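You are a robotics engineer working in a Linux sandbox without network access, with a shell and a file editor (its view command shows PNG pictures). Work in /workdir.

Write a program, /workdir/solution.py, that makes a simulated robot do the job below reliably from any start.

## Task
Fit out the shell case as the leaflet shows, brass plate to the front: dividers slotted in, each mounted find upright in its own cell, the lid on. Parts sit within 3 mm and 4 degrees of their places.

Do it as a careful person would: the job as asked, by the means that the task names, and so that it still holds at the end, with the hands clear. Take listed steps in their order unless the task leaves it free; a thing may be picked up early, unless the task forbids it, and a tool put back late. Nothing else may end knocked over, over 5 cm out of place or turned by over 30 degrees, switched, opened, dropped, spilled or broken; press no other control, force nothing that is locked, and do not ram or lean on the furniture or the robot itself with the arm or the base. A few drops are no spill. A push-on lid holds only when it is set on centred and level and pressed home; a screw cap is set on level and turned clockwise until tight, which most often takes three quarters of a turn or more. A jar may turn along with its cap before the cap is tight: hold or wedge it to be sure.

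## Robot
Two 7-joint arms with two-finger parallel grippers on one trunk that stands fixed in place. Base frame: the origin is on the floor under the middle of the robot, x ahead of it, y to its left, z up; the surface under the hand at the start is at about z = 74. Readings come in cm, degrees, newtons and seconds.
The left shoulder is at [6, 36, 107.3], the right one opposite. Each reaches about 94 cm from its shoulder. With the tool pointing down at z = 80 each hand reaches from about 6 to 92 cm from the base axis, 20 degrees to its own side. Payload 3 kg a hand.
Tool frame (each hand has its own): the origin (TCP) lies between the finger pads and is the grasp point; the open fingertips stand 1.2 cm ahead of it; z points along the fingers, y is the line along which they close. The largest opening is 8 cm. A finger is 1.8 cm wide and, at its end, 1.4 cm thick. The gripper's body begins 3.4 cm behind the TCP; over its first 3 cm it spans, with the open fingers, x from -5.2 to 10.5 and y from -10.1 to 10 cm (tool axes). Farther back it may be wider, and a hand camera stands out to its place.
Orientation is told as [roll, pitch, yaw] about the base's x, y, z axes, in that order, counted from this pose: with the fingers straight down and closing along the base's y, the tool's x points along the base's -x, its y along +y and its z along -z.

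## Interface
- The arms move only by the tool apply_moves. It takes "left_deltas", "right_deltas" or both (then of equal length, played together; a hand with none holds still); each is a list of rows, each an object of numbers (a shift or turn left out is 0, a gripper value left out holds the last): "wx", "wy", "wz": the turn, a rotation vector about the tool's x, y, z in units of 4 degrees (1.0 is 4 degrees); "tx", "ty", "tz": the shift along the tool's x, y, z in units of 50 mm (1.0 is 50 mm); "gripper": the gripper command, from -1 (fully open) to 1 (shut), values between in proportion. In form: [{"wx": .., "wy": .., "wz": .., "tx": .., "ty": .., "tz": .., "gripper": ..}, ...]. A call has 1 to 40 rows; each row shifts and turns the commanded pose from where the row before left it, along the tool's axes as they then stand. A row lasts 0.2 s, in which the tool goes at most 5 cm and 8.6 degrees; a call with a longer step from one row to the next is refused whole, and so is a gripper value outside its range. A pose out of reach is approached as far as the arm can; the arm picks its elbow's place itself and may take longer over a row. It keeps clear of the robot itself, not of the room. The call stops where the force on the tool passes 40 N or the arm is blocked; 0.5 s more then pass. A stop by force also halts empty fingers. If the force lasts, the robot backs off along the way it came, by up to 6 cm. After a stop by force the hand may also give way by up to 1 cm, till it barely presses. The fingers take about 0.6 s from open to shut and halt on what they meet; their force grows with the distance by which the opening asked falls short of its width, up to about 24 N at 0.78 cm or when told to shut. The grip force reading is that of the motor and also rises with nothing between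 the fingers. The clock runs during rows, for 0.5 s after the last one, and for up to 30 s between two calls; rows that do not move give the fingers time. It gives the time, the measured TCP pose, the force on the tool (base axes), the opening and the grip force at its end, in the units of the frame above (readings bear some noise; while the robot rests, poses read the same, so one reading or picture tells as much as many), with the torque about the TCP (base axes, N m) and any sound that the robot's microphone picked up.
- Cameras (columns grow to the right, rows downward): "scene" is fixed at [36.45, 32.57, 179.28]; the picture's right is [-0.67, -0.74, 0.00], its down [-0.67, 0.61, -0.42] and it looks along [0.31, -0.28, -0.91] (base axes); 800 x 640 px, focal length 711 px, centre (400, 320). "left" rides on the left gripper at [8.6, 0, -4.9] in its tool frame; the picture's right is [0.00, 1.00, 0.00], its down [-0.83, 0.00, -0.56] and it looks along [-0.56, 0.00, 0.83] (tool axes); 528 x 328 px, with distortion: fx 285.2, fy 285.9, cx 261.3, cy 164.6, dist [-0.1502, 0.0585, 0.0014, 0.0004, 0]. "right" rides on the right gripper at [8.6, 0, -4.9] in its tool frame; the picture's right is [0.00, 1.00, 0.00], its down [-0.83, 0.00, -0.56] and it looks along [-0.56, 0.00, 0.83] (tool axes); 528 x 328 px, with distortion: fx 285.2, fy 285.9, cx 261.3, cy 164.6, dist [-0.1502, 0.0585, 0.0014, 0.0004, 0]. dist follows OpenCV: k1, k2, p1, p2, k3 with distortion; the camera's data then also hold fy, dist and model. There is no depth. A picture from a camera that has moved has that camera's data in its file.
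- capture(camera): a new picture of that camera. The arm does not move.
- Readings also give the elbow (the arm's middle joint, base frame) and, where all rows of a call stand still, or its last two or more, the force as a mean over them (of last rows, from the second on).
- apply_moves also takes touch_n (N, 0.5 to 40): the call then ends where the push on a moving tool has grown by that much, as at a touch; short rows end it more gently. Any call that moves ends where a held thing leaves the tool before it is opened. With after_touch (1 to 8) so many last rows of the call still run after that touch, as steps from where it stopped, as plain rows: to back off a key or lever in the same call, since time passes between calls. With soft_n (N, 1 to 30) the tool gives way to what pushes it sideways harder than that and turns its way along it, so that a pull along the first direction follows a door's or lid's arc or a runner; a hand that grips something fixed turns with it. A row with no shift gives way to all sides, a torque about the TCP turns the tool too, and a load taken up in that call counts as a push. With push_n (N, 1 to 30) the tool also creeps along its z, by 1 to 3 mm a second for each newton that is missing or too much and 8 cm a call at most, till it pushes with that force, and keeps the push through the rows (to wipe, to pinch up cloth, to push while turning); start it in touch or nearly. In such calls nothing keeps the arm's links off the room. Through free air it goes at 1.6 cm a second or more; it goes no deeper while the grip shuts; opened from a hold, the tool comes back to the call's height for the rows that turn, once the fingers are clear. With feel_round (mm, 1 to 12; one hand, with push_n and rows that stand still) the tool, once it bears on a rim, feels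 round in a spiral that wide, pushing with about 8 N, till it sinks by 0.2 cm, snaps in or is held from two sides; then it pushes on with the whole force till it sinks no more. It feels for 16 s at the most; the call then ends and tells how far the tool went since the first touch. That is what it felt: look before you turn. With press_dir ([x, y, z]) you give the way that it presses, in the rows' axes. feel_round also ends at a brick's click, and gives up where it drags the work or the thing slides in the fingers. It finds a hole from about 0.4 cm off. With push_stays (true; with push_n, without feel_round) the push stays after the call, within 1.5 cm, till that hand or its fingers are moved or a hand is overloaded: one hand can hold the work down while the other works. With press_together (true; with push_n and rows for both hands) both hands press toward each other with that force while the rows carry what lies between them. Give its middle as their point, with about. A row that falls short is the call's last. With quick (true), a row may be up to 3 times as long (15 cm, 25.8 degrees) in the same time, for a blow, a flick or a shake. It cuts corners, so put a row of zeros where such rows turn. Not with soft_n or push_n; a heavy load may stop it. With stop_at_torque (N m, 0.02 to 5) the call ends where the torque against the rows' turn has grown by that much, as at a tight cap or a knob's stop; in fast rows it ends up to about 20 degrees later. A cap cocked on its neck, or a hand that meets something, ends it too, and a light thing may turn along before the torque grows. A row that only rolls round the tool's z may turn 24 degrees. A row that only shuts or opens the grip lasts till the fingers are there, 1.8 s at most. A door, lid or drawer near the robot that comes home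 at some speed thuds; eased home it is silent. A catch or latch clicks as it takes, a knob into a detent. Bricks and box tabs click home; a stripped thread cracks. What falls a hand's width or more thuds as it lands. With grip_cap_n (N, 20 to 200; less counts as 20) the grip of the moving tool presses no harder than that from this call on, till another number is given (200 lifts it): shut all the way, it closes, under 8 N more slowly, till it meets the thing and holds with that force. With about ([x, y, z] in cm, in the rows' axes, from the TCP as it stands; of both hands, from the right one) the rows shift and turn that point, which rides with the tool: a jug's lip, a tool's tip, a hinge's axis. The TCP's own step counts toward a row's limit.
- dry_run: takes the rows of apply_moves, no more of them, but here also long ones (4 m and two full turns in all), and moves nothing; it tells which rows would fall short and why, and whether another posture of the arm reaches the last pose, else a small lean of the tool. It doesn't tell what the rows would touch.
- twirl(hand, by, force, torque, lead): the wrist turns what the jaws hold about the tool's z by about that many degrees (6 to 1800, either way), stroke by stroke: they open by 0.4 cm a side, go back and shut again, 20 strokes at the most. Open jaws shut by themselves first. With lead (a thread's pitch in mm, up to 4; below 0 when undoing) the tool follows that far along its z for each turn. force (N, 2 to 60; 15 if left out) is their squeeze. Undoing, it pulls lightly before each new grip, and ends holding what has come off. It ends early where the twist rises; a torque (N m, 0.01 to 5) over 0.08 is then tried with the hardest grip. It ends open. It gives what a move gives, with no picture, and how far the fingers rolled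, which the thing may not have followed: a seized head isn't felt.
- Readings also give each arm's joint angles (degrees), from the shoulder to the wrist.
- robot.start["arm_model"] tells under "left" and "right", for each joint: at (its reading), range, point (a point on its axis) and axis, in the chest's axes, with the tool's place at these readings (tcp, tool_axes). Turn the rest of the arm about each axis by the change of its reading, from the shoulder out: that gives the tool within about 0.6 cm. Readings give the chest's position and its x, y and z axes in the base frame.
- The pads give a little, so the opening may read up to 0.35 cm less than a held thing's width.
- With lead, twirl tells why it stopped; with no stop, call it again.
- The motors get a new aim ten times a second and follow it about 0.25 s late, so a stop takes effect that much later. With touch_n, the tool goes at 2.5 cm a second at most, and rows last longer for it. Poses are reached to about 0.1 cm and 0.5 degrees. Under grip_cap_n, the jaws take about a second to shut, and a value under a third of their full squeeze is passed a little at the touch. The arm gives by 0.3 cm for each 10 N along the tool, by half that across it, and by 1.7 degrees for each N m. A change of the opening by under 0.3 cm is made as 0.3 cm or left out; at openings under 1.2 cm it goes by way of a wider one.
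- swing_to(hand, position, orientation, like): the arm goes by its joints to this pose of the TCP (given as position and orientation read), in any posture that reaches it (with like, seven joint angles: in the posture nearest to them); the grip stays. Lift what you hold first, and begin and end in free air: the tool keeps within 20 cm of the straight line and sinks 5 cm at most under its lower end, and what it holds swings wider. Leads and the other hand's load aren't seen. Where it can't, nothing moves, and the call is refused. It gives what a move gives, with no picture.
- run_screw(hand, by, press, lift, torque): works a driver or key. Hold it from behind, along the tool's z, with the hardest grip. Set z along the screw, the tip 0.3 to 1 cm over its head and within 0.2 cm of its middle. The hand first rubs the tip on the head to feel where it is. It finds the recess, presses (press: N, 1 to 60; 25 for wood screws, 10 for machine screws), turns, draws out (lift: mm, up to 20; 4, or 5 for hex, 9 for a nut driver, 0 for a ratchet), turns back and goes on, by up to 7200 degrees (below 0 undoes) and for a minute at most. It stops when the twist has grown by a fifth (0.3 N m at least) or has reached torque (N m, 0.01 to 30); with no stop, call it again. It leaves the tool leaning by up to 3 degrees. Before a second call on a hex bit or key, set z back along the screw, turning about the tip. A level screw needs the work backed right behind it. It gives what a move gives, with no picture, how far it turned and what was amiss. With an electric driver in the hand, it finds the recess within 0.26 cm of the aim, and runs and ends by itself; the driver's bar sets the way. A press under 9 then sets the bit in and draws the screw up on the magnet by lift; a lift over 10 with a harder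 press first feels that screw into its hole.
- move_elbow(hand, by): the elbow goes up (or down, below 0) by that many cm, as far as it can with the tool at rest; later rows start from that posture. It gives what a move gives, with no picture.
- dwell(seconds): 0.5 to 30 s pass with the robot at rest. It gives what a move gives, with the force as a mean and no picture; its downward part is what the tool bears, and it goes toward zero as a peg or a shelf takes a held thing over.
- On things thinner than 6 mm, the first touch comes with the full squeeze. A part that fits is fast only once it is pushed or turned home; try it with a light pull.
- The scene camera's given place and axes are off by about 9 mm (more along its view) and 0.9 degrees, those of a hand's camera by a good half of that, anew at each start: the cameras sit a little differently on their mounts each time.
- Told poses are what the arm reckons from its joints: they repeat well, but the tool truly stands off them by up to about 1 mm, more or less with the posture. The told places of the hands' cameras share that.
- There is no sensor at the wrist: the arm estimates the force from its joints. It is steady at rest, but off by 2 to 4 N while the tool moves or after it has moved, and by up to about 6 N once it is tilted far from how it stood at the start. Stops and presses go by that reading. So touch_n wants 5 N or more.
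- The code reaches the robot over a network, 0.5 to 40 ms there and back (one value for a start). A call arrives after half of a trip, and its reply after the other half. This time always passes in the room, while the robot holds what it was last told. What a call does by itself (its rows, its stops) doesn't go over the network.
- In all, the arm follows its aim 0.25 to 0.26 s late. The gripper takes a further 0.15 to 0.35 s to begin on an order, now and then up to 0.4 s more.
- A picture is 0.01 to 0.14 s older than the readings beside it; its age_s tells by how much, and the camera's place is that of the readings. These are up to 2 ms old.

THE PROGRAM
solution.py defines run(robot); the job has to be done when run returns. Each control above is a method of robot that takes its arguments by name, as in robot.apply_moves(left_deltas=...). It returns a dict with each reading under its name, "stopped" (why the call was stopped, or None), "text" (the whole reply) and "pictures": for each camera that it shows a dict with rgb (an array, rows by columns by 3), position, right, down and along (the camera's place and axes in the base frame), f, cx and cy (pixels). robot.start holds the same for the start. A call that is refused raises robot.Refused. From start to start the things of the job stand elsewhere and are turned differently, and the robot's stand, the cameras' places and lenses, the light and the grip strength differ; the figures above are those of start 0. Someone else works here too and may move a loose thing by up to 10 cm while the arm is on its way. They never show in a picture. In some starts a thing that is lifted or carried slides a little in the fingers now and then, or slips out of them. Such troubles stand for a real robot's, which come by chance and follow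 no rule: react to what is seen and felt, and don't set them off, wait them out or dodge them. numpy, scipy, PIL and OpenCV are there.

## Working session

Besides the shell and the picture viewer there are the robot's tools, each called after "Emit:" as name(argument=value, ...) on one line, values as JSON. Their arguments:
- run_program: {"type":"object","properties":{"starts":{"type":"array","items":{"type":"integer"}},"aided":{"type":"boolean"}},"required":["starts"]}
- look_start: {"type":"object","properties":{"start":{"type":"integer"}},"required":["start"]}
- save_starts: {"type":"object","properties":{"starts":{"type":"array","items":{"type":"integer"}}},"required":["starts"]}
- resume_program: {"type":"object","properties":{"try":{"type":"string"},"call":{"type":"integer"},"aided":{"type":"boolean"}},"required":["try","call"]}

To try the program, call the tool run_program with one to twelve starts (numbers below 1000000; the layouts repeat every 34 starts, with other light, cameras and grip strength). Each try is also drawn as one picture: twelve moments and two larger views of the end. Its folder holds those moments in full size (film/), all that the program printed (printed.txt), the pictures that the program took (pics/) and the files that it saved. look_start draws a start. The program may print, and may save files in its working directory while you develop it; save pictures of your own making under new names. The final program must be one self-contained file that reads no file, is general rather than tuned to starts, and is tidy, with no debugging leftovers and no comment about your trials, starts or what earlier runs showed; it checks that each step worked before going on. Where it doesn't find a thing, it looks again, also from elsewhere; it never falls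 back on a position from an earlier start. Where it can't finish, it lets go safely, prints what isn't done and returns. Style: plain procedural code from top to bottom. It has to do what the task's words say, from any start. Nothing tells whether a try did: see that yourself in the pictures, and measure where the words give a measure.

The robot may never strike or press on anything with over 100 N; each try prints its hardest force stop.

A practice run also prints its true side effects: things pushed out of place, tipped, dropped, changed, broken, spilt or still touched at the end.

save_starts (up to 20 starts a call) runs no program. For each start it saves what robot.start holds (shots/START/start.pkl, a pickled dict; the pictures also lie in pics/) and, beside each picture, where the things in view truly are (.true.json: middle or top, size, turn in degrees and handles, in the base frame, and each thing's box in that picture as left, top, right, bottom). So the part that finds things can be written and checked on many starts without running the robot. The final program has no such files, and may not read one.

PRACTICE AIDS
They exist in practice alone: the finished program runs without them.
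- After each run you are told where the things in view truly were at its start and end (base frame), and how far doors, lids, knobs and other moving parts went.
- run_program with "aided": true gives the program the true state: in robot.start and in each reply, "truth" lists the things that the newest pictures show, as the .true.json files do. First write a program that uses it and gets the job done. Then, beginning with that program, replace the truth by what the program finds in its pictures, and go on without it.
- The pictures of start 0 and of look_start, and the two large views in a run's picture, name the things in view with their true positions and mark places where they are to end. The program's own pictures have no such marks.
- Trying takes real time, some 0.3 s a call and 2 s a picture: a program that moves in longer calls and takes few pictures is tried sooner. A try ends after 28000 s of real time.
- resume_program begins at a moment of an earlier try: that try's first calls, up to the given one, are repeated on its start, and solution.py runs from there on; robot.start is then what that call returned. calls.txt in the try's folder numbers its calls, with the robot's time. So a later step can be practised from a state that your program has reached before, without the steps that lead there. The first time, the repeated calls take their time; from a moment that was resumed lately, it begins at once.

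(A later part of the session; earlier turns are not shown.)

```bash
cd /workdir && cat src/g_looks.py src/k_main.py
```

```text
# ---------------------------------------------------------------- looking for things

def look_from(hand, pose):
    """A view from a pose, with empty fingers opened out of its way."""
    travel(hand, pose)
    if world["holding"] != hand and reading(hand, "finger_gap") < MAX_GAP - 0.3:
        set_gap(hand, MAX_GAP)
    return look(hand)


def look_from_afar(hand, point, distance, yaw=0.0, lean=12.0):
    """A view of a point, from as far over it as the arm reaches."""
    pose = looking_at(point, distance, yaw, lean)
    back = unit((SHOULDER[hand] - pose[:3, 3]) * (1, 1, 0))
    for _ in range(60):
        if spare_reach(hand, pose) > 1.5:
            break
        pose = shifted(pose, 0.7 * back)
    return look_from(hand, pose)


def look_from_above(hand, point):
    """A close view straight down on a point."""
    poses = [tool_pose((*point[:2], TABLE + 15), yaw, 22) @ pose_of(-CAMERA_PLACE) for yaw in range(-180, 180, 15)]
    yaw = tool_angles(hand, world["aim"][hand])[1]
    return look_from(hand, min(poses, key=lambda pose: abs(tool_angles(hand, pose)[1] - yaw)
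                               + 1000 * max(0, 2 - spare_reach(hand, pose))))


def table_places(point):
    """Places from which all of the work area is seen, the nearest to a point first."""
    return sorted((np.array([x, y, TABLE]) for x in (60, 80) for y in (-48, -24, -1, 24, 48)),
                  key=lambda place: np.linalg.norm(place - point))


def seek(what, hand, point, spot, distance=34.0):
    """Looks at a point, then round it, then all over the table, till spot(view) finds something."""
    near = [(hand, point + offset) for offset in ((0, 0, 0), (-6, 7, 0), (4, -7, 0))]
    for camera, place in near + [(nearer_hand(place), place) for place in table_places(point)]:
        found = spot(look_from_afar(camera, place, distance))
        if found is not None:
            return found
    raise Trouble(f"{what} is nowhere to be seen")


def case_in(view, otherwise=None):
    """The case's pose, if the view shows it well."""
    outline = shut_case_outline if world["shut"] else case_outline
    view["screens"] = seated_dividers()
    fits = [fit_outline([view], world["case"], outline, ON_TABLE, (20, 12, 6, 3, 2))]
    if fits[0][1] < 0.7:
        fits += [fit_outline([view], rough, outline, ON_TABLE, (20, 12, 6, 3, 2))
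                 for what, rough in spot_frames(view).items() if what == "case" or world["shut"]]
    pose, share, doubt = max(fits, key=lambda fit: fit[1])
    return pose if share > 0.5 and doubt.max() < 0.15 else otherwise


def see_case(hand):
    world["case"] = seek("the case", hand, world["case"][:3, 3] + (-1, 0, 2), case_in, 28)


def check_case(view, outline=case_outline):
    """Brings the case's pose up to date from a close view; tells whether it is about where it was."""
    view["screens"] = view.get("screens", []) + seated_dividers()
    pose, share, _ = fit_outline([view], world["case"], outline, (0, 0, 0.2, 0.1, 0.1, 0), (10, 5, 3, 2))
    print("   check_case", view["n"], ps(inverse(world["case"]) @ pose), round(share, 2))
    if share < 0.5 or apart(pose, world["case"])[0] > 0.4:
        return False
    world["case"] = pose
    return True


def lid_resting(pose):
    """How the lid lies at this place, on whatever of the case and the boards is under it."""
    local = plane_points(np.eye(4), CASE_HALF, 0.5).reshape(-1, 3)
    points = carried(pose, local)
    supports = [(world["case"], CASE_HALF, CASE_HEIGHT - LID_LIP / 2)] + [(board, BOARD_HALF, BOARD_THICK) for board in world["boards"].values()]
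    heights = np.max([(beyond_edge(support, half, points) < 0) * top for support, half, top in supports], 0)
    *slope, height = linprog((0, 0, 1), -(local + UP), -heights, bounds=(None, None)).x
    return nudged(at_height(pose, TABLE + height), (*np.degrees(np.arctan((slope[1], -slope[0]))), 0, 0, 0, 0))


def lid_in(view, otherwise=None):
    """The lid's pose, if the view shows it well."""
    rough = spot_frames(view).get("lid")
    if rough is None:
        return otherwise
    fits = []
    for turn, height in product((0, 90), (BOARD_THICK, CASE_HEIGHT / 2, CASE_HEIGHT)):
        guess = spot_knob(view, rough @ flat_pose(UP * height, turn), 4)[0]
        if height > BOARD_THICK:
            guess = spot_knob(view, lid_resting(guess), 4)[0]
        free = 0.1 * tilt_of(guess)
        guess = fit_outline([view], guess, lid_outline, (free, free, 3, 0.3, 0.3, free / 5), (20, 12, 6))[0]
        fits.append(fit_outline([view], guess, lid_outline, (0.7 + free, 0.7 + free, 1, 0.3, 0.3, 0.3), (6, 3, 2)))
    pose, share, doubt = max(fits, key=lambda fit: fit[1] - apart(spot_knob(view, fit[0], 3)[0], fit[0])[0] / 3)
    return pose if share > 0.55 and doubt[3:].max() < 0.15 else otherwise


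def slot_pose(slot):
    _, place, yaw = slot
    return world["case"] @ flat_pose((*place, CASE_FLOOR), yaw)


def divider_box(kind, pose):
    return (nudged(pose, (0, 0, 0, 0, 0, DIVIDER_HEIGHT / 2)),
            np.array([DIVIDER_THICK, DIVIDER_LENGTH[kind], DIVIDER_HEIGHT]) / 2)


def seated_dividers():
    return [divider_box(slot[0], slot_pose(slot)) for slot in world["slotted"]]


def calibrate(hand):
    """Finds how the hand's camera truly sits and how it tints colours, from views of the empty case."""
    turn = -SIDE[hand] * 90
    for _ in range(3):
        rough = seek("the case", hand, world["case"][:3, 3], lambda view: spot_frames(view).get("case"))
        views = [look_from_afar(hand, rough[:3, 3] + (x, y, 2), distance, yaw, lean) for x, y, distance, yaw, lean in
                 ((-3, 0, 25, 0, 12), (1, 0, 21, 0, -18), (-5, 0, 16, turn / 3, 0),
                  (0, -turn / 30, 25, turn, 10), (0, 0, 21, turn * 1.4, -15))]
        spread = (0.6, 0.6, 0.6, 0.5, 0.5, 0.5)
        case = fit_outline(views[:1], rough, case_outline, ON_TABLE, (30, 20, 12, 6))[0]
        case = fit_outline(views, case, case_outline, ON_TABLE, (14, 8, 4), spread)[0]
        world["case"], share, _ = fit_outline(views, case, empty_case_outline, ON_TABLE, (2, 1.5), spread)
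        print("calibrate", hand, round(share, 2), world["mount"][hand], ps(world["case"]))
        if share > 0.75:
            colours, seen = top_view(views[0], plane_points(shifted(world["case"], UP * CASE_FLOOR), (6, 7), 0.3))
            gains = FELT / np.median(colours[seen], 0)
            world["gains"][hand] = np.float32(gains / gains.mean())
            return world["case"]
        world["mount"][hand] = np.zeros(6)
    raise Trouble("the case cannot be made out")


def match_arms(cases):
    """Makes both arms reckon alike, from where each of them has seen the case."""
    if np.less(apart(*cases.values()), (0.8, 1.2)).all():
        world["case"] = flat_pose(np.mean([case[:3, 3] for case in cases.values()], 0),
                                  np.mean([yaw_of(case) for case in cases.values()]))
        for hand, case in cases.items():
            world["skew"][hand] = world["case"] @ inverse(case)
            world["aim"][hand] = world["skew"][hand] @ world["aim"][hand]


def beside_case(hand):
    """The middle of the stretch of table on the hand's side of the case."""
    return world["case"][:3, 3] + (0, SIDE[hand] * (CASE_HALF[1] + BOARD_HALF[1] + 4), 0)


def note_finds(view):
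    """Notes the loose finds that a view shows, and gives them."""
    seen = {name: pose for name, pose in spot_finds(view).items() if name not in world["placed"]}
    world["finds"].update(seen)
    return seen


def survey(hand):
    """Notes the board on the hand's side of the case, and the loose finds that show round it."""
    def board_in(view):
        note_finds(view)
        world["lid"] = lid_in(view, world["lid"])
        known = [world["boards"][hand]] if hand in world["boards"] else []
        guesses = [nudged(pose, (0, 0, 0, -back, 0, 0)) for pose in known for back in range(4)]
        for kind in DIVIDER_LENGTH:
            pair = spot_dividers(view, kind, hand)
            if len(pair) == 2 and world["stock"].setdefault(kind, hand) == hand and not world["taken"][kind]:
                guesses = [at_height(nudged(pair[0], (0, 0, 0, -HOLDERS_AHEAD[0], 0, 0)), TABLE)]
        fits = [fit_outline([view], guess, board_outline, (0, 0, 0.3, 0.3, 0.3, 0), (8, 4, 2)) for guess in guesses]
        pose, share, _ = max(fits, key=lambda fit: fit[1], default=(None, 0, None))
        if fits: print("   board", view["n"], ps(guesses[0]), ps(pose), [float(round(fit[1], 2)) for fit in fits])
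        return pose if share > 0.3 else None

    middle = world["boards"][hand][:3, 3] if hand in world["boards"] else beside_case(hand)
    world["boards"][hand] = seek(f"the {hand} board", hand, middle + (-4, 0, 0), board_in, 40)


def hand_points(gap):
    """Points on the outside of the fingers, the gripper's body and its camera, in tool axes."""
    finger = [(x, side * (gap / 2 + y), z) for side in (-1, 1) for x in (-0.9, 0, 0.9)
              for y, z in ((0, 1.2), (0.7, 1.2), (1.4, 1.2), (1.4, -0.6), (1.95, -1.5), (2.5, -2.4))]
    body = [(x, y, -3.4) for x in (-2, 2) for y in range(-10, 11, 2)]
    return np.array(finger + body + [(x, y, -4.6) for x in (-5.2, 7.2, 9, 11) for y in (-2.2, 0, 2.2)])


def frame_boxes(pose, width, height):
    """The four bars of a frame of the case's size, as boxes."""
    return [(pose @ pose_of(outward * (CASE_HALF[k] - width / 2) + UP * height / 2),
             np.abs(outward) * width / 2 + along * CASE_HALF[1 - k] + UP * height / 2) for k, outward, along in walls()]


def holder_rows(kind):
    return [world["boards"][world["stock"][kind]] @ pose_of((ahead, 0, BOARD_THICK)) for ahead in HOLDERS_AHEAD]


def standing_dividers(but):
    """Boxes round the dividers in the case and in their holders, but for the next one of the kind named."""
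    return seated_dividers() + [divider_box(kind, row) for kind in world["stock"]
                                for row in holder_rows(kind)[world["taken"][kind] + (kind == but):]]


def obstacles(but=None):
    """Boxes round what stands on the table, but for the finds and the next divider of the kind named."""
    boxes = frame_boxes(world["case"], CASE_HALF[0] - CASE_INSIDE[0], CASE_HEIGHT) + standing_dividers(but)
    boxes += [(world["case"], (*CASE_HALF, CASE_FLOOR)), (world["lid"], (*CASE_HALF, LID_TOP)), (world["lid"], (0.9, 0.9, KNOB_TOP))]
    return boxes + [(row @ pose_of((0, side * HOLDERS_ASIDE, HOLDER_HALF[2])), HOLDER_HALF)
                    for kind in world["stock"] for row in holder_rows(kind) for side in (-1, 1)]


def grey_things():
    """Boxes round what has a divider's grey and a known place."""
    return standing_dividers(None) + [(cell_pose(name) @ pose_of((LABEL_AHEAD, 0, 0)), (*LABEL_HALF, 0)) for name in FINDS]


def room_round(tool, gap, but=None):
    """How far the open hand at this pose stays from the table's things, but for the one it takes."""
    points = carried(tool, hand_points(gap))
    bodies = [(np.linalg.norm((points - pose[:3, 3])[:, :2], axis=1) - 2.05, TABLE + 3.4)
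              for name, pose in world["finds"].items() if name != but]
    bodies += [(beyond_edge(pose, half[:2], points), pose[2, 3] + half[2]) for pose, half in obstacles(but)]
    over_boards = min(np.maximum(beyond_edge(board, BOARD_HALF, points), points[:, 2] - TABLE - BOARD_THICK).min()
                      for board in world["boards"].values())
    if over_boards < 0.1 or points[:, 2].min() < TABLE + 0.1:
        return -1.0
    return min(np.maximum(level, points[:, 2] - top).min() for level, top in bodies)


# ---------------------------------------------------------------- sliding things

def shove(hand, face, shift, gap=7.0):
    """Slides a thing along the x or y axis of a pose on its face, where the fingertips bear; tells how far."""
    way = face[:3, :3] @ unit(np.array(shift, float))
    back = 0.8 + (FINGER_HALF if shift[0] else gap / 2 + FINGER_THICK)
    for lean in np.arange(0, -25, -1.0):
        start = shifted(face @ tool_pose((0, 0, 0), 0, lean) @ pose_of((0, 0, -FINGERTIP)), -back * way)
        end = shifted(start, (np.linalg.norm(shift) + 0.8) * way)
        if min(spare_reach(hand, pose) for pose in (start, end)) > 0.7:
            break
    set_gap(hand, gap)
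    gone = 0.0
    if travel(hand, at_height(start, CLEAR - 2)) and move(hand, shifted(start, UP), step=0.5, touch_n=TOUCH):
        if not creep(hand, start, step=0.5):
            move(hand, shifted(world["aim"][hand], 0.1 * UP))
    if apart(tool_now(hand), start)[0] < 0.5:
        move(hand, shifted(world["aim"][hand], (end - start)[:3, 3]), step=SLIDE_STEP, touch_n=25)
        st(hand, "shoved")
        gone = max((tool_now(hand) - start)[:3, 3] @ way - 0.8, 0)
        move(hand, shifted(world["aim"][hand], -0.8 * way), step=0.4)
    rise(hand, CLEAR)
    return gone


def slide_case(distance):
    """Slides the case by its front wall: away from the robot, or toward it below 0."""
    hand = nearer_hand(world["case"][:3, 3])
    wall = CASE_HALF[0] if distance > 0 else CASE_INSIDE[0]
    for _ in range(3):
        see_case(hand)
        before = world["case"]
        face = nudged(before, (0, 0, 0, -wall, 0, CASE_HEIGHT - 1.5 - (distance > 0)))
        world["case"] = nudged(before, (0, 0, 0, np.sign(distance) * shove(hand, face, (distance, 0, 0)), 0, 0))
        see_case(hand)
        gone = (world["case"] - before)[0, 3]
        world["drawn"]["case"] -= gone
        print("case slid", ps(world["case"]), world["drawn"])
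        if abs(distance) - abs(gone) < 0.5:
            return
        distance -= gone


def slide_board(hand, distance):
    """Pulls a board nearer by its foremost divider, or pushes it back by its front edge."""
    survey(hand)
    before = world["boards"][hand]
    if distance < 0:
        row = next(holder_rows(kind)[world["taken"][kind]] for kind in world["stock"] if world["stock"][kind] == hand)
        gone = -shove(hand, row @ pose_of((DIVIDER_THICK / 2, 0, 1.3)), (distance, 0, 0), 5.0)
    else:
        gone = shove(hand, before @ pose_of((-BOARD_HALF[0], 0, 0.35)), (distance, 0, 0))
    world["boards"][hand] = nudged(before, (0, 0, 0, gone, 0, 0))
    survey(hand)
    world["drawn"][hand] += before[0, 3] - world["boards"][hand][0, 3]
    print("board slid", hand, ps(before), ps(world["boards"][hand]), world["drawn"])


# ---------------------------------------------------------------- the job

def look_round():
    """Finds the case, the boards, the lid and the finds, and calibrates both hand cameras."""
    for hand in SIDE:
        park(hand)
    frames = spot_frames(look("scene"))
    world["case"] = frames.get("case", flat_pose((*WORK_MIDDLE, TABLE)))
    world["lid"] = frames.get("lid")
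    match_arms({hand: calibrate(hand) for hand in SIDE})
    for hand in SIDE:
        survey(hand)
    if len(world["stock"]) < len(DIVIDER_LENGTH):
        raise Trouble("the dividers are not where their boards are")
    if world["lid"] is None:
        world["lid"] = seek("the lid", "left", beside_case("left"), lid_in)


def draw_work_near():
    distance = min(world["case"][0, 3] - CASE_WORKS_AT, MOST_PULL)
    if distance > 1:
        slide_case(-distance)
    for kind in DIVIDER_LENGTH:
        draw_board_near(kind)


def put_case_back():
    if world["drawn"]["case"] > MAY_STAY + 0.3:
        slide_case(world["drawn"]["case"] - MAY_STAY + 0.2)


def put_work_back():
    put_case_back()
    for hand in [*SIDE] * 3:
        if world["drawn"][hand] > MAY_STAY / 2:
            slide_board(hand, world["drawn"][hand])


def check_finds():
    for name in FINDS:
        if not true_up_find(nearer_hand(cell_pose(name)[:3, 3]), name):
            world["placed"].remove(name)
            place_find(name)


def do_job():
    look_round(); mark("looked")
    tidy_finds(); mark("tidied")
    draw_work_near(); mark("drawn")
    for slot in SLOTS:
        slot_divider(slot)
    mark("slotted")
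    place_finds(); mark("placed")
    put_case_back()
    check_finds(); mark("checked")
    put_lid_on(); mark("shut")


def let_go():
    """Sets down whatever a hand still holds, and clears both hands away."""
    if world["holding"] is not None:
        with suppress(Slipped):
            put_back(world["holding"])
    for hand in SIDE:
        rise(hand, CLEAR + 4)
    for hand in SIDE:
        park(hand)


def undone():
    return ([f"a {slot[0]} divider" for slot in SLOTS if slot not in world["slotted"]]
            + [f"the {name}" for name in FINDS if name not in world["placed"]] + ["the lid"] * (not world["shut"]))


def run(robot):
    cameras = ("scene", *SIDE)
    world.update(robot=robot, reply=robot.start, holding=None, boards={}, stock={}, finds={},
                 taken={kind: 0 for kind in DIVIDER_LENGTH}, loose={kind: [] for kind in DIVIDER_LENGTH},
                 slotted=[], placed=[], shut=False, drawn={"case": 0.0, "left": 0.0, "right": 0.0},
                 mount={camera: np.zeros(6) for camera in cameras}, skew={camera: np.eye(4) for camera in cameras},
                 gains={camera: np.ones(3, np.float32) for camera in cameras})
    world["aim"] = {hand: tool_now(hand) for hand in SIDE}
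    for stage in (do_job, put_work_back):
        try:
            stage()
        except (Trouble, robot.Refused) as trouble:
            print(f"Stopped: {trouble}. Not fitted: {', '.join(undone()) or 'nothing'}.")
        let_go()
```

```bash
cd /workdir && cat src/f_survey.py src/dbg.py; cat mk.sh full.py e29.py sm.py
```

```text
# ---------------------------------------------------------------- searching the table

WORK_MIDDLE, WORK_HALF = (70.0, 0.0), (30.0, 66.0)


def table_map(view, height, grain):
    """The work area at this height as seen from above: points, colours, and what is in sight."""
    points = plane_points(flat_pose((*WORK_MIDDLE, height)), WORK_HALF, grain)
    return (points, *top_view(view, points))


def is_teal(colours):
    red, green, blue = np.moveaxis(tints(colours), -1, 0)
    return (blue - red > 0.05) & (green - red > 0.05) & (np.abs(blue - green) < 0.09)


def brassiness(colours):
    return np.exp(-((tints(colours) - BRASS) ** 2).sum(-1) / 0.035 ** 2)


def pattern_scores(values, grain, half, patterns, yaws):
    """For each point of a map, how well it matches all patterns of (x, y) at best, and at which yaw."""
    local = plane_points(np.eye(4), (half, half), grain)
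    best, best_yaw = np.full(values.shape, -np.inf), np.zeros(values.shape)
    for yaw in yaws:
        x, y, _ = np.moveaxis(local @ turned(UP * yaw), -1, 0)
        score = np.min([cv2.filter2D(values.astype(np.float32), -1, pattern.astype(np.float32),
                                     borderType=cv2.BORDER_CONSTANT) for pattern in patterns(x, y)], 0)
        best_yaw[score > best], best = yaw, np.maximum(score, best)
    return best, best_yaw


def evenly(mask):
    return mask / mask.sum()


def peaks(scores, points, least, spacing, count):
    """Indices of the highest scores that lie apart from each other."""
    scores, found = scores.copy(), []
    while len(found) < count and scores.max() > least:
        found.append(np.unravel_index(scores.argmax(), scores.shape))
        scores[np.linalg.norm(points - points[found[-1]], axis=-1) < spacing] = -np.inf
    return found


def frame_pattern(x, y):
    beyond = np.maximum(np.abs(x) - CASE_HALF[0], np.abs(y) - CASE_HALF[1])
    return [evenly((beyond < 0.2) & (beyond > -1.8)) - evenly((beyond < -4) | ((beyond > 1.5) & (beyond < 2.5)))]


def spot_knob(view, lid, within):
    """The lid's pose moved level to where the view shows its knob, and how much like brass that looks."""
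    knob = flat_pose(carried(lid, UP * (KNOB_TOP - 0.7)))
    points = plane_points(knob, (within + 2, within + 2), 0.15)
    colours, seen = top_view(view, points)
    scores = ndimage.gaussian_filter(brassiness(colours) * seen, 0.4 / 0.15)
    scores[beyond_edge(knob, (within, within), points) > 0] = -1
    return shifted(lid, points.reshape(-1, 3)[scores.argmax()] - knob[:3, 3]), scores.max()


def spot_frames(view):
    """Rough poses, but for quarter turns, of the teal frames in a view: "case", and "lid" with its knob."""
    points, colours, seen = table_map(view, TABLE + 2.3, 0.4)
    scores, yaws = pattern_scores(is_teal(colours) & seen, 0.4, 19, frame_pattern, range(-90, 90, 3))
    frames = {}
    for index in peaks(scores, points, 0.45, 15, 2):
        pose = flat_pose((*points[index][:2], TABLE), wrapped(yaws[index], 90))
        frames.setdefault("lid" if spot_knob(view, at_height(pose, TABLE + BOARD_THICK), 4)[1] > 0.4 else "case", pose)
    return frames


def spot_finds(view):
    """Rough poses of the finds that a view shows, by name."""
    points, colours, seen = table_map(view, TABLE + 2.2, 0.2)
    plain = seen & ~is_teal(colours)
    if plain.sum() < 100:
        return {}
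    value = colours.max(-1)
    level = np.percentile(value[plain], 60)
    dark = np.clip((0.57 - value / level) / 0.15, 0, 1) * plain
    radius = np.linalg.norm(plane_points(np.eye(4), (3.2, 3.2), 0.2), axis=-1)

    def mean(values, inner, outer):
        return cv2.filter2D(values.astype(np.float32), -1, evenly((radius >= inner) & (radius < outer)))

    shell = mean(colours * (1.02 - dark)[..., None], 0, 1) / mean(1.02 - dark, 0, 1)[..., None]
    looks = np.dstack([tints(shell), shell.max(-1) / level, mean(dark, 1.1, 2.1), mean(dark, 2.6, 3.1)])
    misses = [(looks - FIND_LOOKS[name]) / LOOKS_SPREAD / (1.7 if "glass" in name else 1) for name in FINDS]
    likeness = np.dstack([-np.minimum(miss ** 2, LOOKS_MOST).sum(-1) for miss in misses])
    likeness[mean(seen, 0, 1.7) < 0.95] = -99
    likeness[likeness < likeness.max(-1, keepdims=True) - 3] = -99
    found = {}
    for name, scores in zip(FINDS, np.moveaxis(likeness, -1, 0)):
        for index in peaks(scores, points, -13, 3, 3):
            pose = flat_pose((*points[index][:2], TABLE + BOARD_THICK))
            width = pixels_for(view, pose, 1.2)
            pose, share, _ = fit_outline([view], pose, round_outline(name), (0, 0, 0, 1, 1, 0),
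                                         (width, width / 2, width / 4 + 2), slack=width / (3 if "scallop" in name else 6))
            score = scores[np.linalg.norm((points - pose[:3, 3])[..., :2], axis=-1) < 0.35].max(initial=-99)
            view.setdefault("dbg", []).append((name, pose, share, score, 0)); view["looks"] = looks, points
            if share + score / 50 > 0.55:
                found[name] = pose
                break
    return found


def pixels_for(view, pose, length):
    return length * view["focal"][0] / np.linalg.norm(pose[:3, 3] - view["pose"][:3, 3])


def greyness(colours, warmest):
    return np.clip((warmest - warmth(colours)) / 0.04, 0, 1) * (warmth(colours) > 0)


def divider_patterns(kind):
    def patterns(x, y):
        beyond = np.abs(y) - DIVIDER_LENGTH[kind] / 2
        line, ends = (np.abs(x) < 0.35) & (beyond < 0), (np.abs(x) < 0.35) & (np.abs(beyond - 1.2) < 0.9)
        return [evenly(line) - 0.7 * evenly((beyond < 0) & (np.abs(x - side) < 0.3)) - 0.3 * evenly(ends)
                for side in (-2.4, 2.4)]
    return patterns


def spot_dividers(view, kind, hand):
    """Poses of the dividers of a kind that stand upright on a hand's side of the case, the nearest first."""
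    points, colours, seen = table_map(view, TABLE + 2.4, 0.25)
    grey = np.where(seen, greyness(colours, 0.125) - 0.5, 0)
    matches = {each: pattern_scores(grey, 0.25, 14, divider_patterns(each), np.arange(-90, 90, 2.0))
               for each in DIVIDER_LENGTH}
    scores, yaws = matches[kind]
    best = np.max([match[0] for match in matches.values()], 0)
    tried, found = [], []
    for index in peaks(best, points, 0.75, 3.5, 14):
        pose = flat_pose((*points[index][:2], TABLE + BOARD_THICK), yaws[index])
        if any(abs((inverse(other) @ pose)[0, 3]) < 2.5 and apart(other, pose)[0] < 15 for other in tried):
            continue
        tried.append(pose)
        width = pixels_for(view, pose, 1.2)
        pose, share, _ = fit_outline([view], pose, divider_outline(kind), (0, 0, 2, 1, 1, 0), (width, width / 2, 3, 2), slack=2.2)
        if scores[index] == best[index] and share > 0.65 and SIDE[hand] * (pose - world["case"])[1, 3] > CASE_HALF[1]:
            found.append(pose)
    return sorted(found, key=lambda pose: pose[0, 3])


def grey_view(view, grey_boxes, screens):
    """The view bright where it shows a divider's grey, and blind to the boxes round other grey things."""
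    red, green, blue = np.moveaxis(tints(cv2.GaussianBlur(view["image"], (0, 0), 0.7)), -1, 0)
    grey = np.min([(0.1 - red + blue) / 0.02, (red - blue) / 0.02, (0.028 - green + (red + blue) / 2) / 0.008], 0)
    mask = open_pixels(view).copy()
    for pose, half in grey_boxes:
        pixels = project(view, carried(pose, np.array(list(product((-1, 1), repeat=3))) * np.add(half, 0.12)))
        cv2.fillConvexPoly(mask, cv2.convexHull(pixels.round().astype(np.int32)), 0)
    return dict(view, image=np.dstack([50 + 50 * np.clip(grey, -1, 1)] * 3), open=mask, screens=screens)


def grey_votes(views, points):
    """For a grid of points, how many of the grey views show grey there and how many something else."""
    votes = np.zeros((2, *points.shape[:2]))
    for view in views:
        colours, seen = top_view(view, points)
        seen &= ~hidden(points.reshape(-1, 3), view["pose"][:3, 3], view["screens"]).reshape(seen.shape)
        votes += seen * np.array([colours[..., 0] / 100, 1 - colours[..., 0] / 100])
    return votes


def grey_bars(views, kind, point):
    """Rough poses of the middles of grey bars, as long as a divider, that the grey views show near a point."""
    ground, heights = plane_points(flat_pose((*point[:2], TABLE)), (21, 21), 0.3), np.arange(0.2, 8, 0.4)
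    votes = np.array([grey_votes(views, ground + UP * height) for height in heights])
    grey = np.clip(votes[:, 0] / 2 - 2 * votes[:, 1], 0, 1.5)
    scores, yaws = pattern_scores(np.minimum(grey.max(0), 1) ** 2, 0.3, 13.5, divider_patterns(kind), np.arange(-90, 90, 2.0))
    bars = []
    for index in peaks(scores, ground, 0.25, 3, 3):
        pose = flat_pose(ground[index], yaws[index])
        across, along, _ = np.moveaxis(carried(inverse(pose), ground), -1, 0)
        level, *cell = np.nonzero((grey > 0.7) & (np.abs(across) < 1.5) & (np.abs(along) < DIVIDER_LENGTH[kind] / 2))
        if len(level) > 50:
            slope, height = np.polyfit(along[tuple(cell)], heights[level], 1)
            bars.append(nudged(pose, (np.degrees(np.arctan(slope)), 0, 0, np.median(across[tuple(cell)]), 0, height)))
    return bars


def notch_contrast(views, kind, pose):
    """How much the places where a divider has its notches differ from its face beside them."""
    aside, height = NOTCHES[kind]
    contrast = 0.0
    for view, side in product(views, (-1, 1)):
        eye = unit(carried(inverse(pose), view["pose"][:3, 3]))
        face = pose @ pose_of((np.sign(eye[0]) * DIVIDER_THICK / 2, side * aside, height), turned((90, 0, 0)) @ turned((0, 90, 0)))
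        colours, seen = top_view(view, plane_points(face, (1.2, 0.3), 0.1))
        line = np.log(colours + 4).mean(0)
        contrast += seen.all() * abs(eye[0]) * np.linalg.norm(line - np.median(line, 0), axis=1)[8:-8].max()
    return contrast


def fit_grey_slab(greys, half, guess, spread, widths):
    """Fits a box to the grey views; gives how well it then explains them, and the pose of its middle."""
    middle, share, _ = fit_outline(greys, guess, lambda eye: slab_outline(eye, half), spread, widths)
    grey, other = grey_votes(greys, plane_points(nudged(middle, (0, 90, 0, 0, 0, 0)), half[:0:-1] - 0.2, 0.2)).mean((1, 2))
    print("   bar", ps(guess), ps(middle), "share %.2f grey %.2f other %.2f" % (share, grey, other))
    return share * min(grey, 1) + (grey - 3 * other) / 3, middle


def spot_loose_divider(views, slot, point):
    """The pose of a divider that sits in a slot, or stands, lies or leans near a point, if the views show one."""
    kind = slot[0]
    seated, half = divider_box(kind, slot_pose(slot))
    greys = [grey_view(view, grey_things(), obstacles()) for view in views]
    fits = [fit_grey_slab(greys, half, nudged(bar, (0, roll, 0, 0, 0, 0)), (2, 12, 2, 1, 1, 1), (12, 8, 5, 3, 2))
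            for bar in grey_bars(greys, kind, point) for roll in range(0, 180, 30)]
    score, seated = fit_grey_slab(greys, half, seated, (0.1, 0.3, 0.1, 0.05, 0.1, 0.05), (3, 2))
    print("   slot %.2f" % score, "best %.2f" % max([fit[0] for fit in fits], default=0))
    if score > 1:
        fits = [fit for fit in fits if apart(fit[1], seated)[0] < 3] + [(score + 0.2, seated)]
    score, middle = max(fits, key=lambda fit: fit[0], default=(0, seated))
    poses = [nudged(middle, (0, flip, 0, 0, 0, 0)) @ pose_of(-UP * half[2]) for flip in (0, 180)]
    print("   score %.2f" % score, ["%.2f" % notch_contrast(views, kind, pose) for pose in poses])
    return max(poses, key=lambda pose: notch_contrast(views, kind, pose) + 4 * pose[2, 2]) if score > 0.8 else None


# ---- development shim
import pickle as _pk, base64 as _b64, zlib as _zl
_n = [0]; _calls = [0]
class _Counter:
    def __init__(self, robot): self._r = robot
    def __getattr__(self, k):
        f = getattr(self._r, k)
        if not callable(f) or isinstance(f, type): return f
        def g(*a, **kw):
            _calls[0] += 1
            return f(*a, **kw)
        return g
def _keep(): return {k: x for k, x in world.items() if k not in ("robot", "reply")}
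def look(camera):
    r = world["robot"].capture(camera=camera)
    picture = r["pictures"][camera]
    v = view_of(picture, camera) if camera == "scene" else view_of(picture, camera, tool_now(camera), reading(camera, "finger_gap"))
    _n[0] += 1
    v["n"] = _n[0]
    world["truth"] = r.get("truth")
    _pk.dump(dict(picture=picture, camera=camera, tool=v["tool"], gap=v["gap"], world=_keep(), time=world["reply"]["time"], call=_calls[0]), open("v%03d.pkl" % _n[0], "wb"))
    return v
def mark(tag):
    print("MARK", tag, "call", _calls[0], "t=%.0f" % world["reply"]["time"])
    _pk.dump(dict(world=_keep(), call=_calls[0]), open("m_%s.pkl" % tag.replace(" ", "_"), "wb"))
np.set_printoptions(precision=2, suppress=True, linewidth=160)
def ps(T):
    t, y = tilt_and_yaw(T)
    return "[%.2f %.2f %.2f | y %.2f t %.2f %.2f]" % (*T[:3, 3], y, t[0], t[1])
def st(h, tag=""):
    print("  ", tag, h, "t=%.0f" % world["reply"]["time"], ps(tool_now(h) @ pose_of((0, 0, 0), TOOL_DOWN)), "F", reading(h, "wrist_force"), "gap", reading(h, "finger_gap"), reading(h, "grasp_force"), (world["reply"]["stopped"] or "")[:60], [v for k, v in world["reply"].items() if "sound" in k or "heard" in k] or "")
def truths(name, src=None):
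    return [t for t in (src or world.get("truth") or []) if name in t["name"]]
def pt(name):
    for t in truths(name): print("      T", t["name"], t["centre"], wrapped(t["yaw"] + 90), t["tilt"])
def begin(robot, state=None):
    world.update(robot=_Counter(robot), reply=robot.start, mount={c: np.zeros(6) for c in ("left", "right", "scene")}, gains={c: np.ones(3, np.float32) for c in ("left", "right", "scene")}, skew={c: np.eye(4) for c in ("left", "right", "scene")},
                 boards={}, finds={}, holding=None, shut=False, stock={"long":"left","short":"right"}, lid=flat_pose((0,0,0)), placed=[], slotted=[], taken={"long":0,"short":0}, loose={"long":[],"short":[]}, drawn={"case": 0, "left": 0, "right": 0}, tag="")
    world["aim"] = {h: tool_now(h) for h in SIDE}
    if state:
        d = _pk.loads(_zl.decompress(_b64.b64decode(state))); world.update(d["world"]); _calls[0] = d["call"]
_send = send
def send(hand, rows, **options):
    stopped = _send(hand, rows, **options)
    r = world["reply"]
    snd = [str(v) for k, v in r.items() if ("sound" in k or "heard" in k) and v]
    snd += [l[:120] for l in r["text"].splitlines() if any(w in l.lower() for w in ("thud", "sound", "microph", "heard"))]
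    if (stopped and "changed by as much" not in stopped) or snd:
        print("EVENT call", _calls[0], "t=%.0f" % r["time"], hand, ps(tool_now(hand) @ pose_of((0, 0, 0), TOOL_DOWN)), "gap", reading(hand, "finger_gap"), (stopped or "")[:150], snd)
    return stopped
_run = run
_slips = [0]
def dbg_slip(hand):
    at = tool_now(hand)[:3, 3]
    world["robot"].dwell(seconds=1); v = look("scene")
    T = sorted(world.get("truth") or [], key=lambda t: np.hypot(*(np.array(t["centre"]) - at)[:2]))
    T = [t for t in T if "board" not in t["name"] and "shell case" not in t["name"]]
    _slips[0] += 1
    print("EVENT slip", _slips[0], "view", v["n"], at, "; ".join("%s %s y%d t%d" % (t["name"].replace("mounted ", ""), t["centre"], wrapped(t["yaw"] + 90), t["tilt"]) for t in T[:2]))
    mark("slip%d" % _slips[0])
_inject = dict(rng=None, left=0, at=None, held=0.0, p=0.0, span=(0, 20))
_send2 = send
def send(hand, rows, **options):
    """practice only: lets the held part go at a random moment"""
    J = _inject
    if J["rng"] is None or world["holding"] != hand or "gripper" in rows[0]:
        if world["holding"] is None: J["at"] = None
        return _send2(hand, rows, **options)
    if J["at"] is None:
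        J["at"] = J["rng"].integers(*J["span"]) if J["left"] > 0 and J["rng"].random() < J["p"] else 10 ** 6
    if J["at"] >= len(rows):
        J["at"] -= len(rows)
        return _send2(hand, rows, **options)
    k = J["at"]; J["left"] -= 1; J["at"] = None
    gap = reading(hand, "finger_gap") + 0.45
    rows = [dict(r) for r in rows[:k + 4]]
    rows[k]["gripper"] = float(1 - 2 * gap / MAX_GAP)
    world["reply"] = world["robot"].apply_moves(**{f"{hand}_deltas": rows + [{"tx": 0.0}] * 4})
    world["reply"] = world["robot"].apply_moves(**{f"{hand}_deltas": [{"gripper": 1.0}] * 3})
    print("EVENT injected", hand, ps(tool_now(hand) @ pose_of((0, 0, 0), TOOL_DOWN)), "gap", reading(hand, "finger_gap"))
    if reading(hand, "finger_gap") > 0.15: J["at"] = 10 ** 6
    return "injected"
_send3 = send
_elb = {"left": 52, "right": 52}
def send(hand, rows, **options):
    s = _send3(hand, rows, **options)
    e = SIDE[hand] * reading(hand, "elbow")[1]
    if e > _elb[hand] + 2:
        _elb[hand] = e; print("EVENT elbow", hand, reading(hand, "elbow"), reading(hand, "joint angles"), reading(hand, "position"))
    return s
#!/bin/bash
# usage: mk.sh experiment.py
cd /workdir; cat src/[a-z]_*.py src/dbg.py "$@" > solution.py; python3 -m py_compile solution.py
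def run(robot):
    try:
        _run(_Counter(robot))
        mark("end")
    except Exception:
        import traceback; traceback.print_exc(file=__import__("sys").stdout)
    print("\n" * 2500)
def find_hold(yaw): return tool_pose(UP * world.get("grip height", 2.0), yaw)
def tr(name):
    t = truths(name); return t[0] if t else None
def do_job():
    look_round(); rng = np.random.default_rng(int(__import__("time").time()))
    variants = [("C", 1.45, 3.35), ("D", 1.45, 3.6)]
    k0 = rng.integers(2)
    for k in range(14):
        tag, height, squeeze = variants[(k + k0) % len(variants)]
        world["grip height"] = height
        names = [n for n, p in world["finds"].items() if off_board(p) < -1.5 and p[0, 3] < 77 and tilt_of(p) < 1]
        name = names[rng.integers(len(names))]
        try:
            pose = locate_find(name)
        except Trouble:
            continue
        grips = [(min(room_round(pose @ find_hold(y), FIND_GAP, name), 0.8), y) for y in CELL_YAWS if spare_reach("right", pose @ find_hold(y)) > 0.7]
        if not grips or max(grips)[0] < 0.15: continue
        hold = find_hold(max(grips)[1]); hand = "right"
        set_gap(hand, FIND_GAP); travel(hand, pose @ pose_of(UP * 3) @ hold)
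        if not move(hand, pose @ hold, step=0.5, touch_n=TOUCH): st(hand, "touched"); rise(hand, CLEAR); continue
        gap = set_gap(hand, squeeze); force = reading(hand, "grasp_force")
        at = tool_now(hand); z0 = tr(name)["centre"][2]
        rise(hand, FIND_CARRY); up = world["aim"][hand]
        away = shifted(up, (np.array([66, world["boards"]["right"][1, 3], up[2, 3]]) - up[:3, 3]) * 1.0 + (0, 3, 0))
        ok = move(hand, away, up, step=3, rest=3); why = world["reply"]["stopped"]
        g2, f2 = reading(hand, "finger_gap"), reading(hand, "grasp_force"); p2 = tool_now(hand)
        if ok and f2 > 3:
            look(hand); t = tr(name)
            slid = (t["centre"][2] - z0) - (p2 - at)[2, 3] if t else np.nan
            move(hand, shifted(at, -0.2 * UP), step=0.3, touch_n=TOUCH)
            print("CARRY", tag, name, "gap %.2f F %.0f -> %.2f %.0f slid %.2f tilt %s" % (gap, force, g2, f2, slid, t and t["tilt"]))
            set_gap(hand, FIND_GAP); rise(hand, CLEAR)
        else:
            world["robot"].dwell(seconds=2); park(hand); v = look("scene"); t = tr(name)
            print("LOST", tag, name, "gap %.2f F %.0f -> %.2f %.0f" % (gap, force, g2, f2), p2[:3, 3], t and (t["centre"], t["tilt"]), (why or "")[:70])
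            mark("lost%d" % k)
            world["finds"].pop(name)
            if t and t["tilt"] < 5: world["finds"][name] = resting(pose_of(t["centre"]))
            else: world["placed"].append(name)
def put_work_back(): pass
import sys,glob,re
for d in sorted(glob.glob('runs/%03d_*'%int(sys.argv[1]))):
    L=[l.rstrip() for l in open(d+'/printed.txt') if l.strip()]
    print('==',d)
    out=[]
    for l in L:
        if l.startswith('divider'): out.append('\n div')
        elif 'biased' in l: out.append(l.strip()[7:])
        elif 'step D' in l: out.append('D'+l.split()[4])
        elif l.startswith('RESULT'): out.append('OK')
        elif 'on wall' in l: out.append('w')
        elif l.startswith('place') or l.startswith('relay'): out.append('\n '+' '.join(l.split()[:3]))
        elif 'DROP' in l: out.append('DROP')
        elif l.startswith('RES '): out.append('t' if 'twist' in l else 'p')
        elif l.startswith('   CELL') and 'brief' not in sys.argv and (not out or out[-1] in('DROP',) or out[-1].startswith('\n')): out.append(re.search(r'\[(\S+ \S+) \S+ \| y (\S+)',l).expand(r'(\1 \2)'))
        elif 'lid down' in l: out.append('L'+l.split()[2])
        elif l.startswith(('EVENT','Stopped','The ','Trace')) or 'EVENT' in l: out.append('\n  '+l[:150]+'\n')
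        elif l.startswith('MARK') and l.split()[1] in('placed','checked'): out.append('\n '+l.split()[1])
    print(' '.join(out))
```

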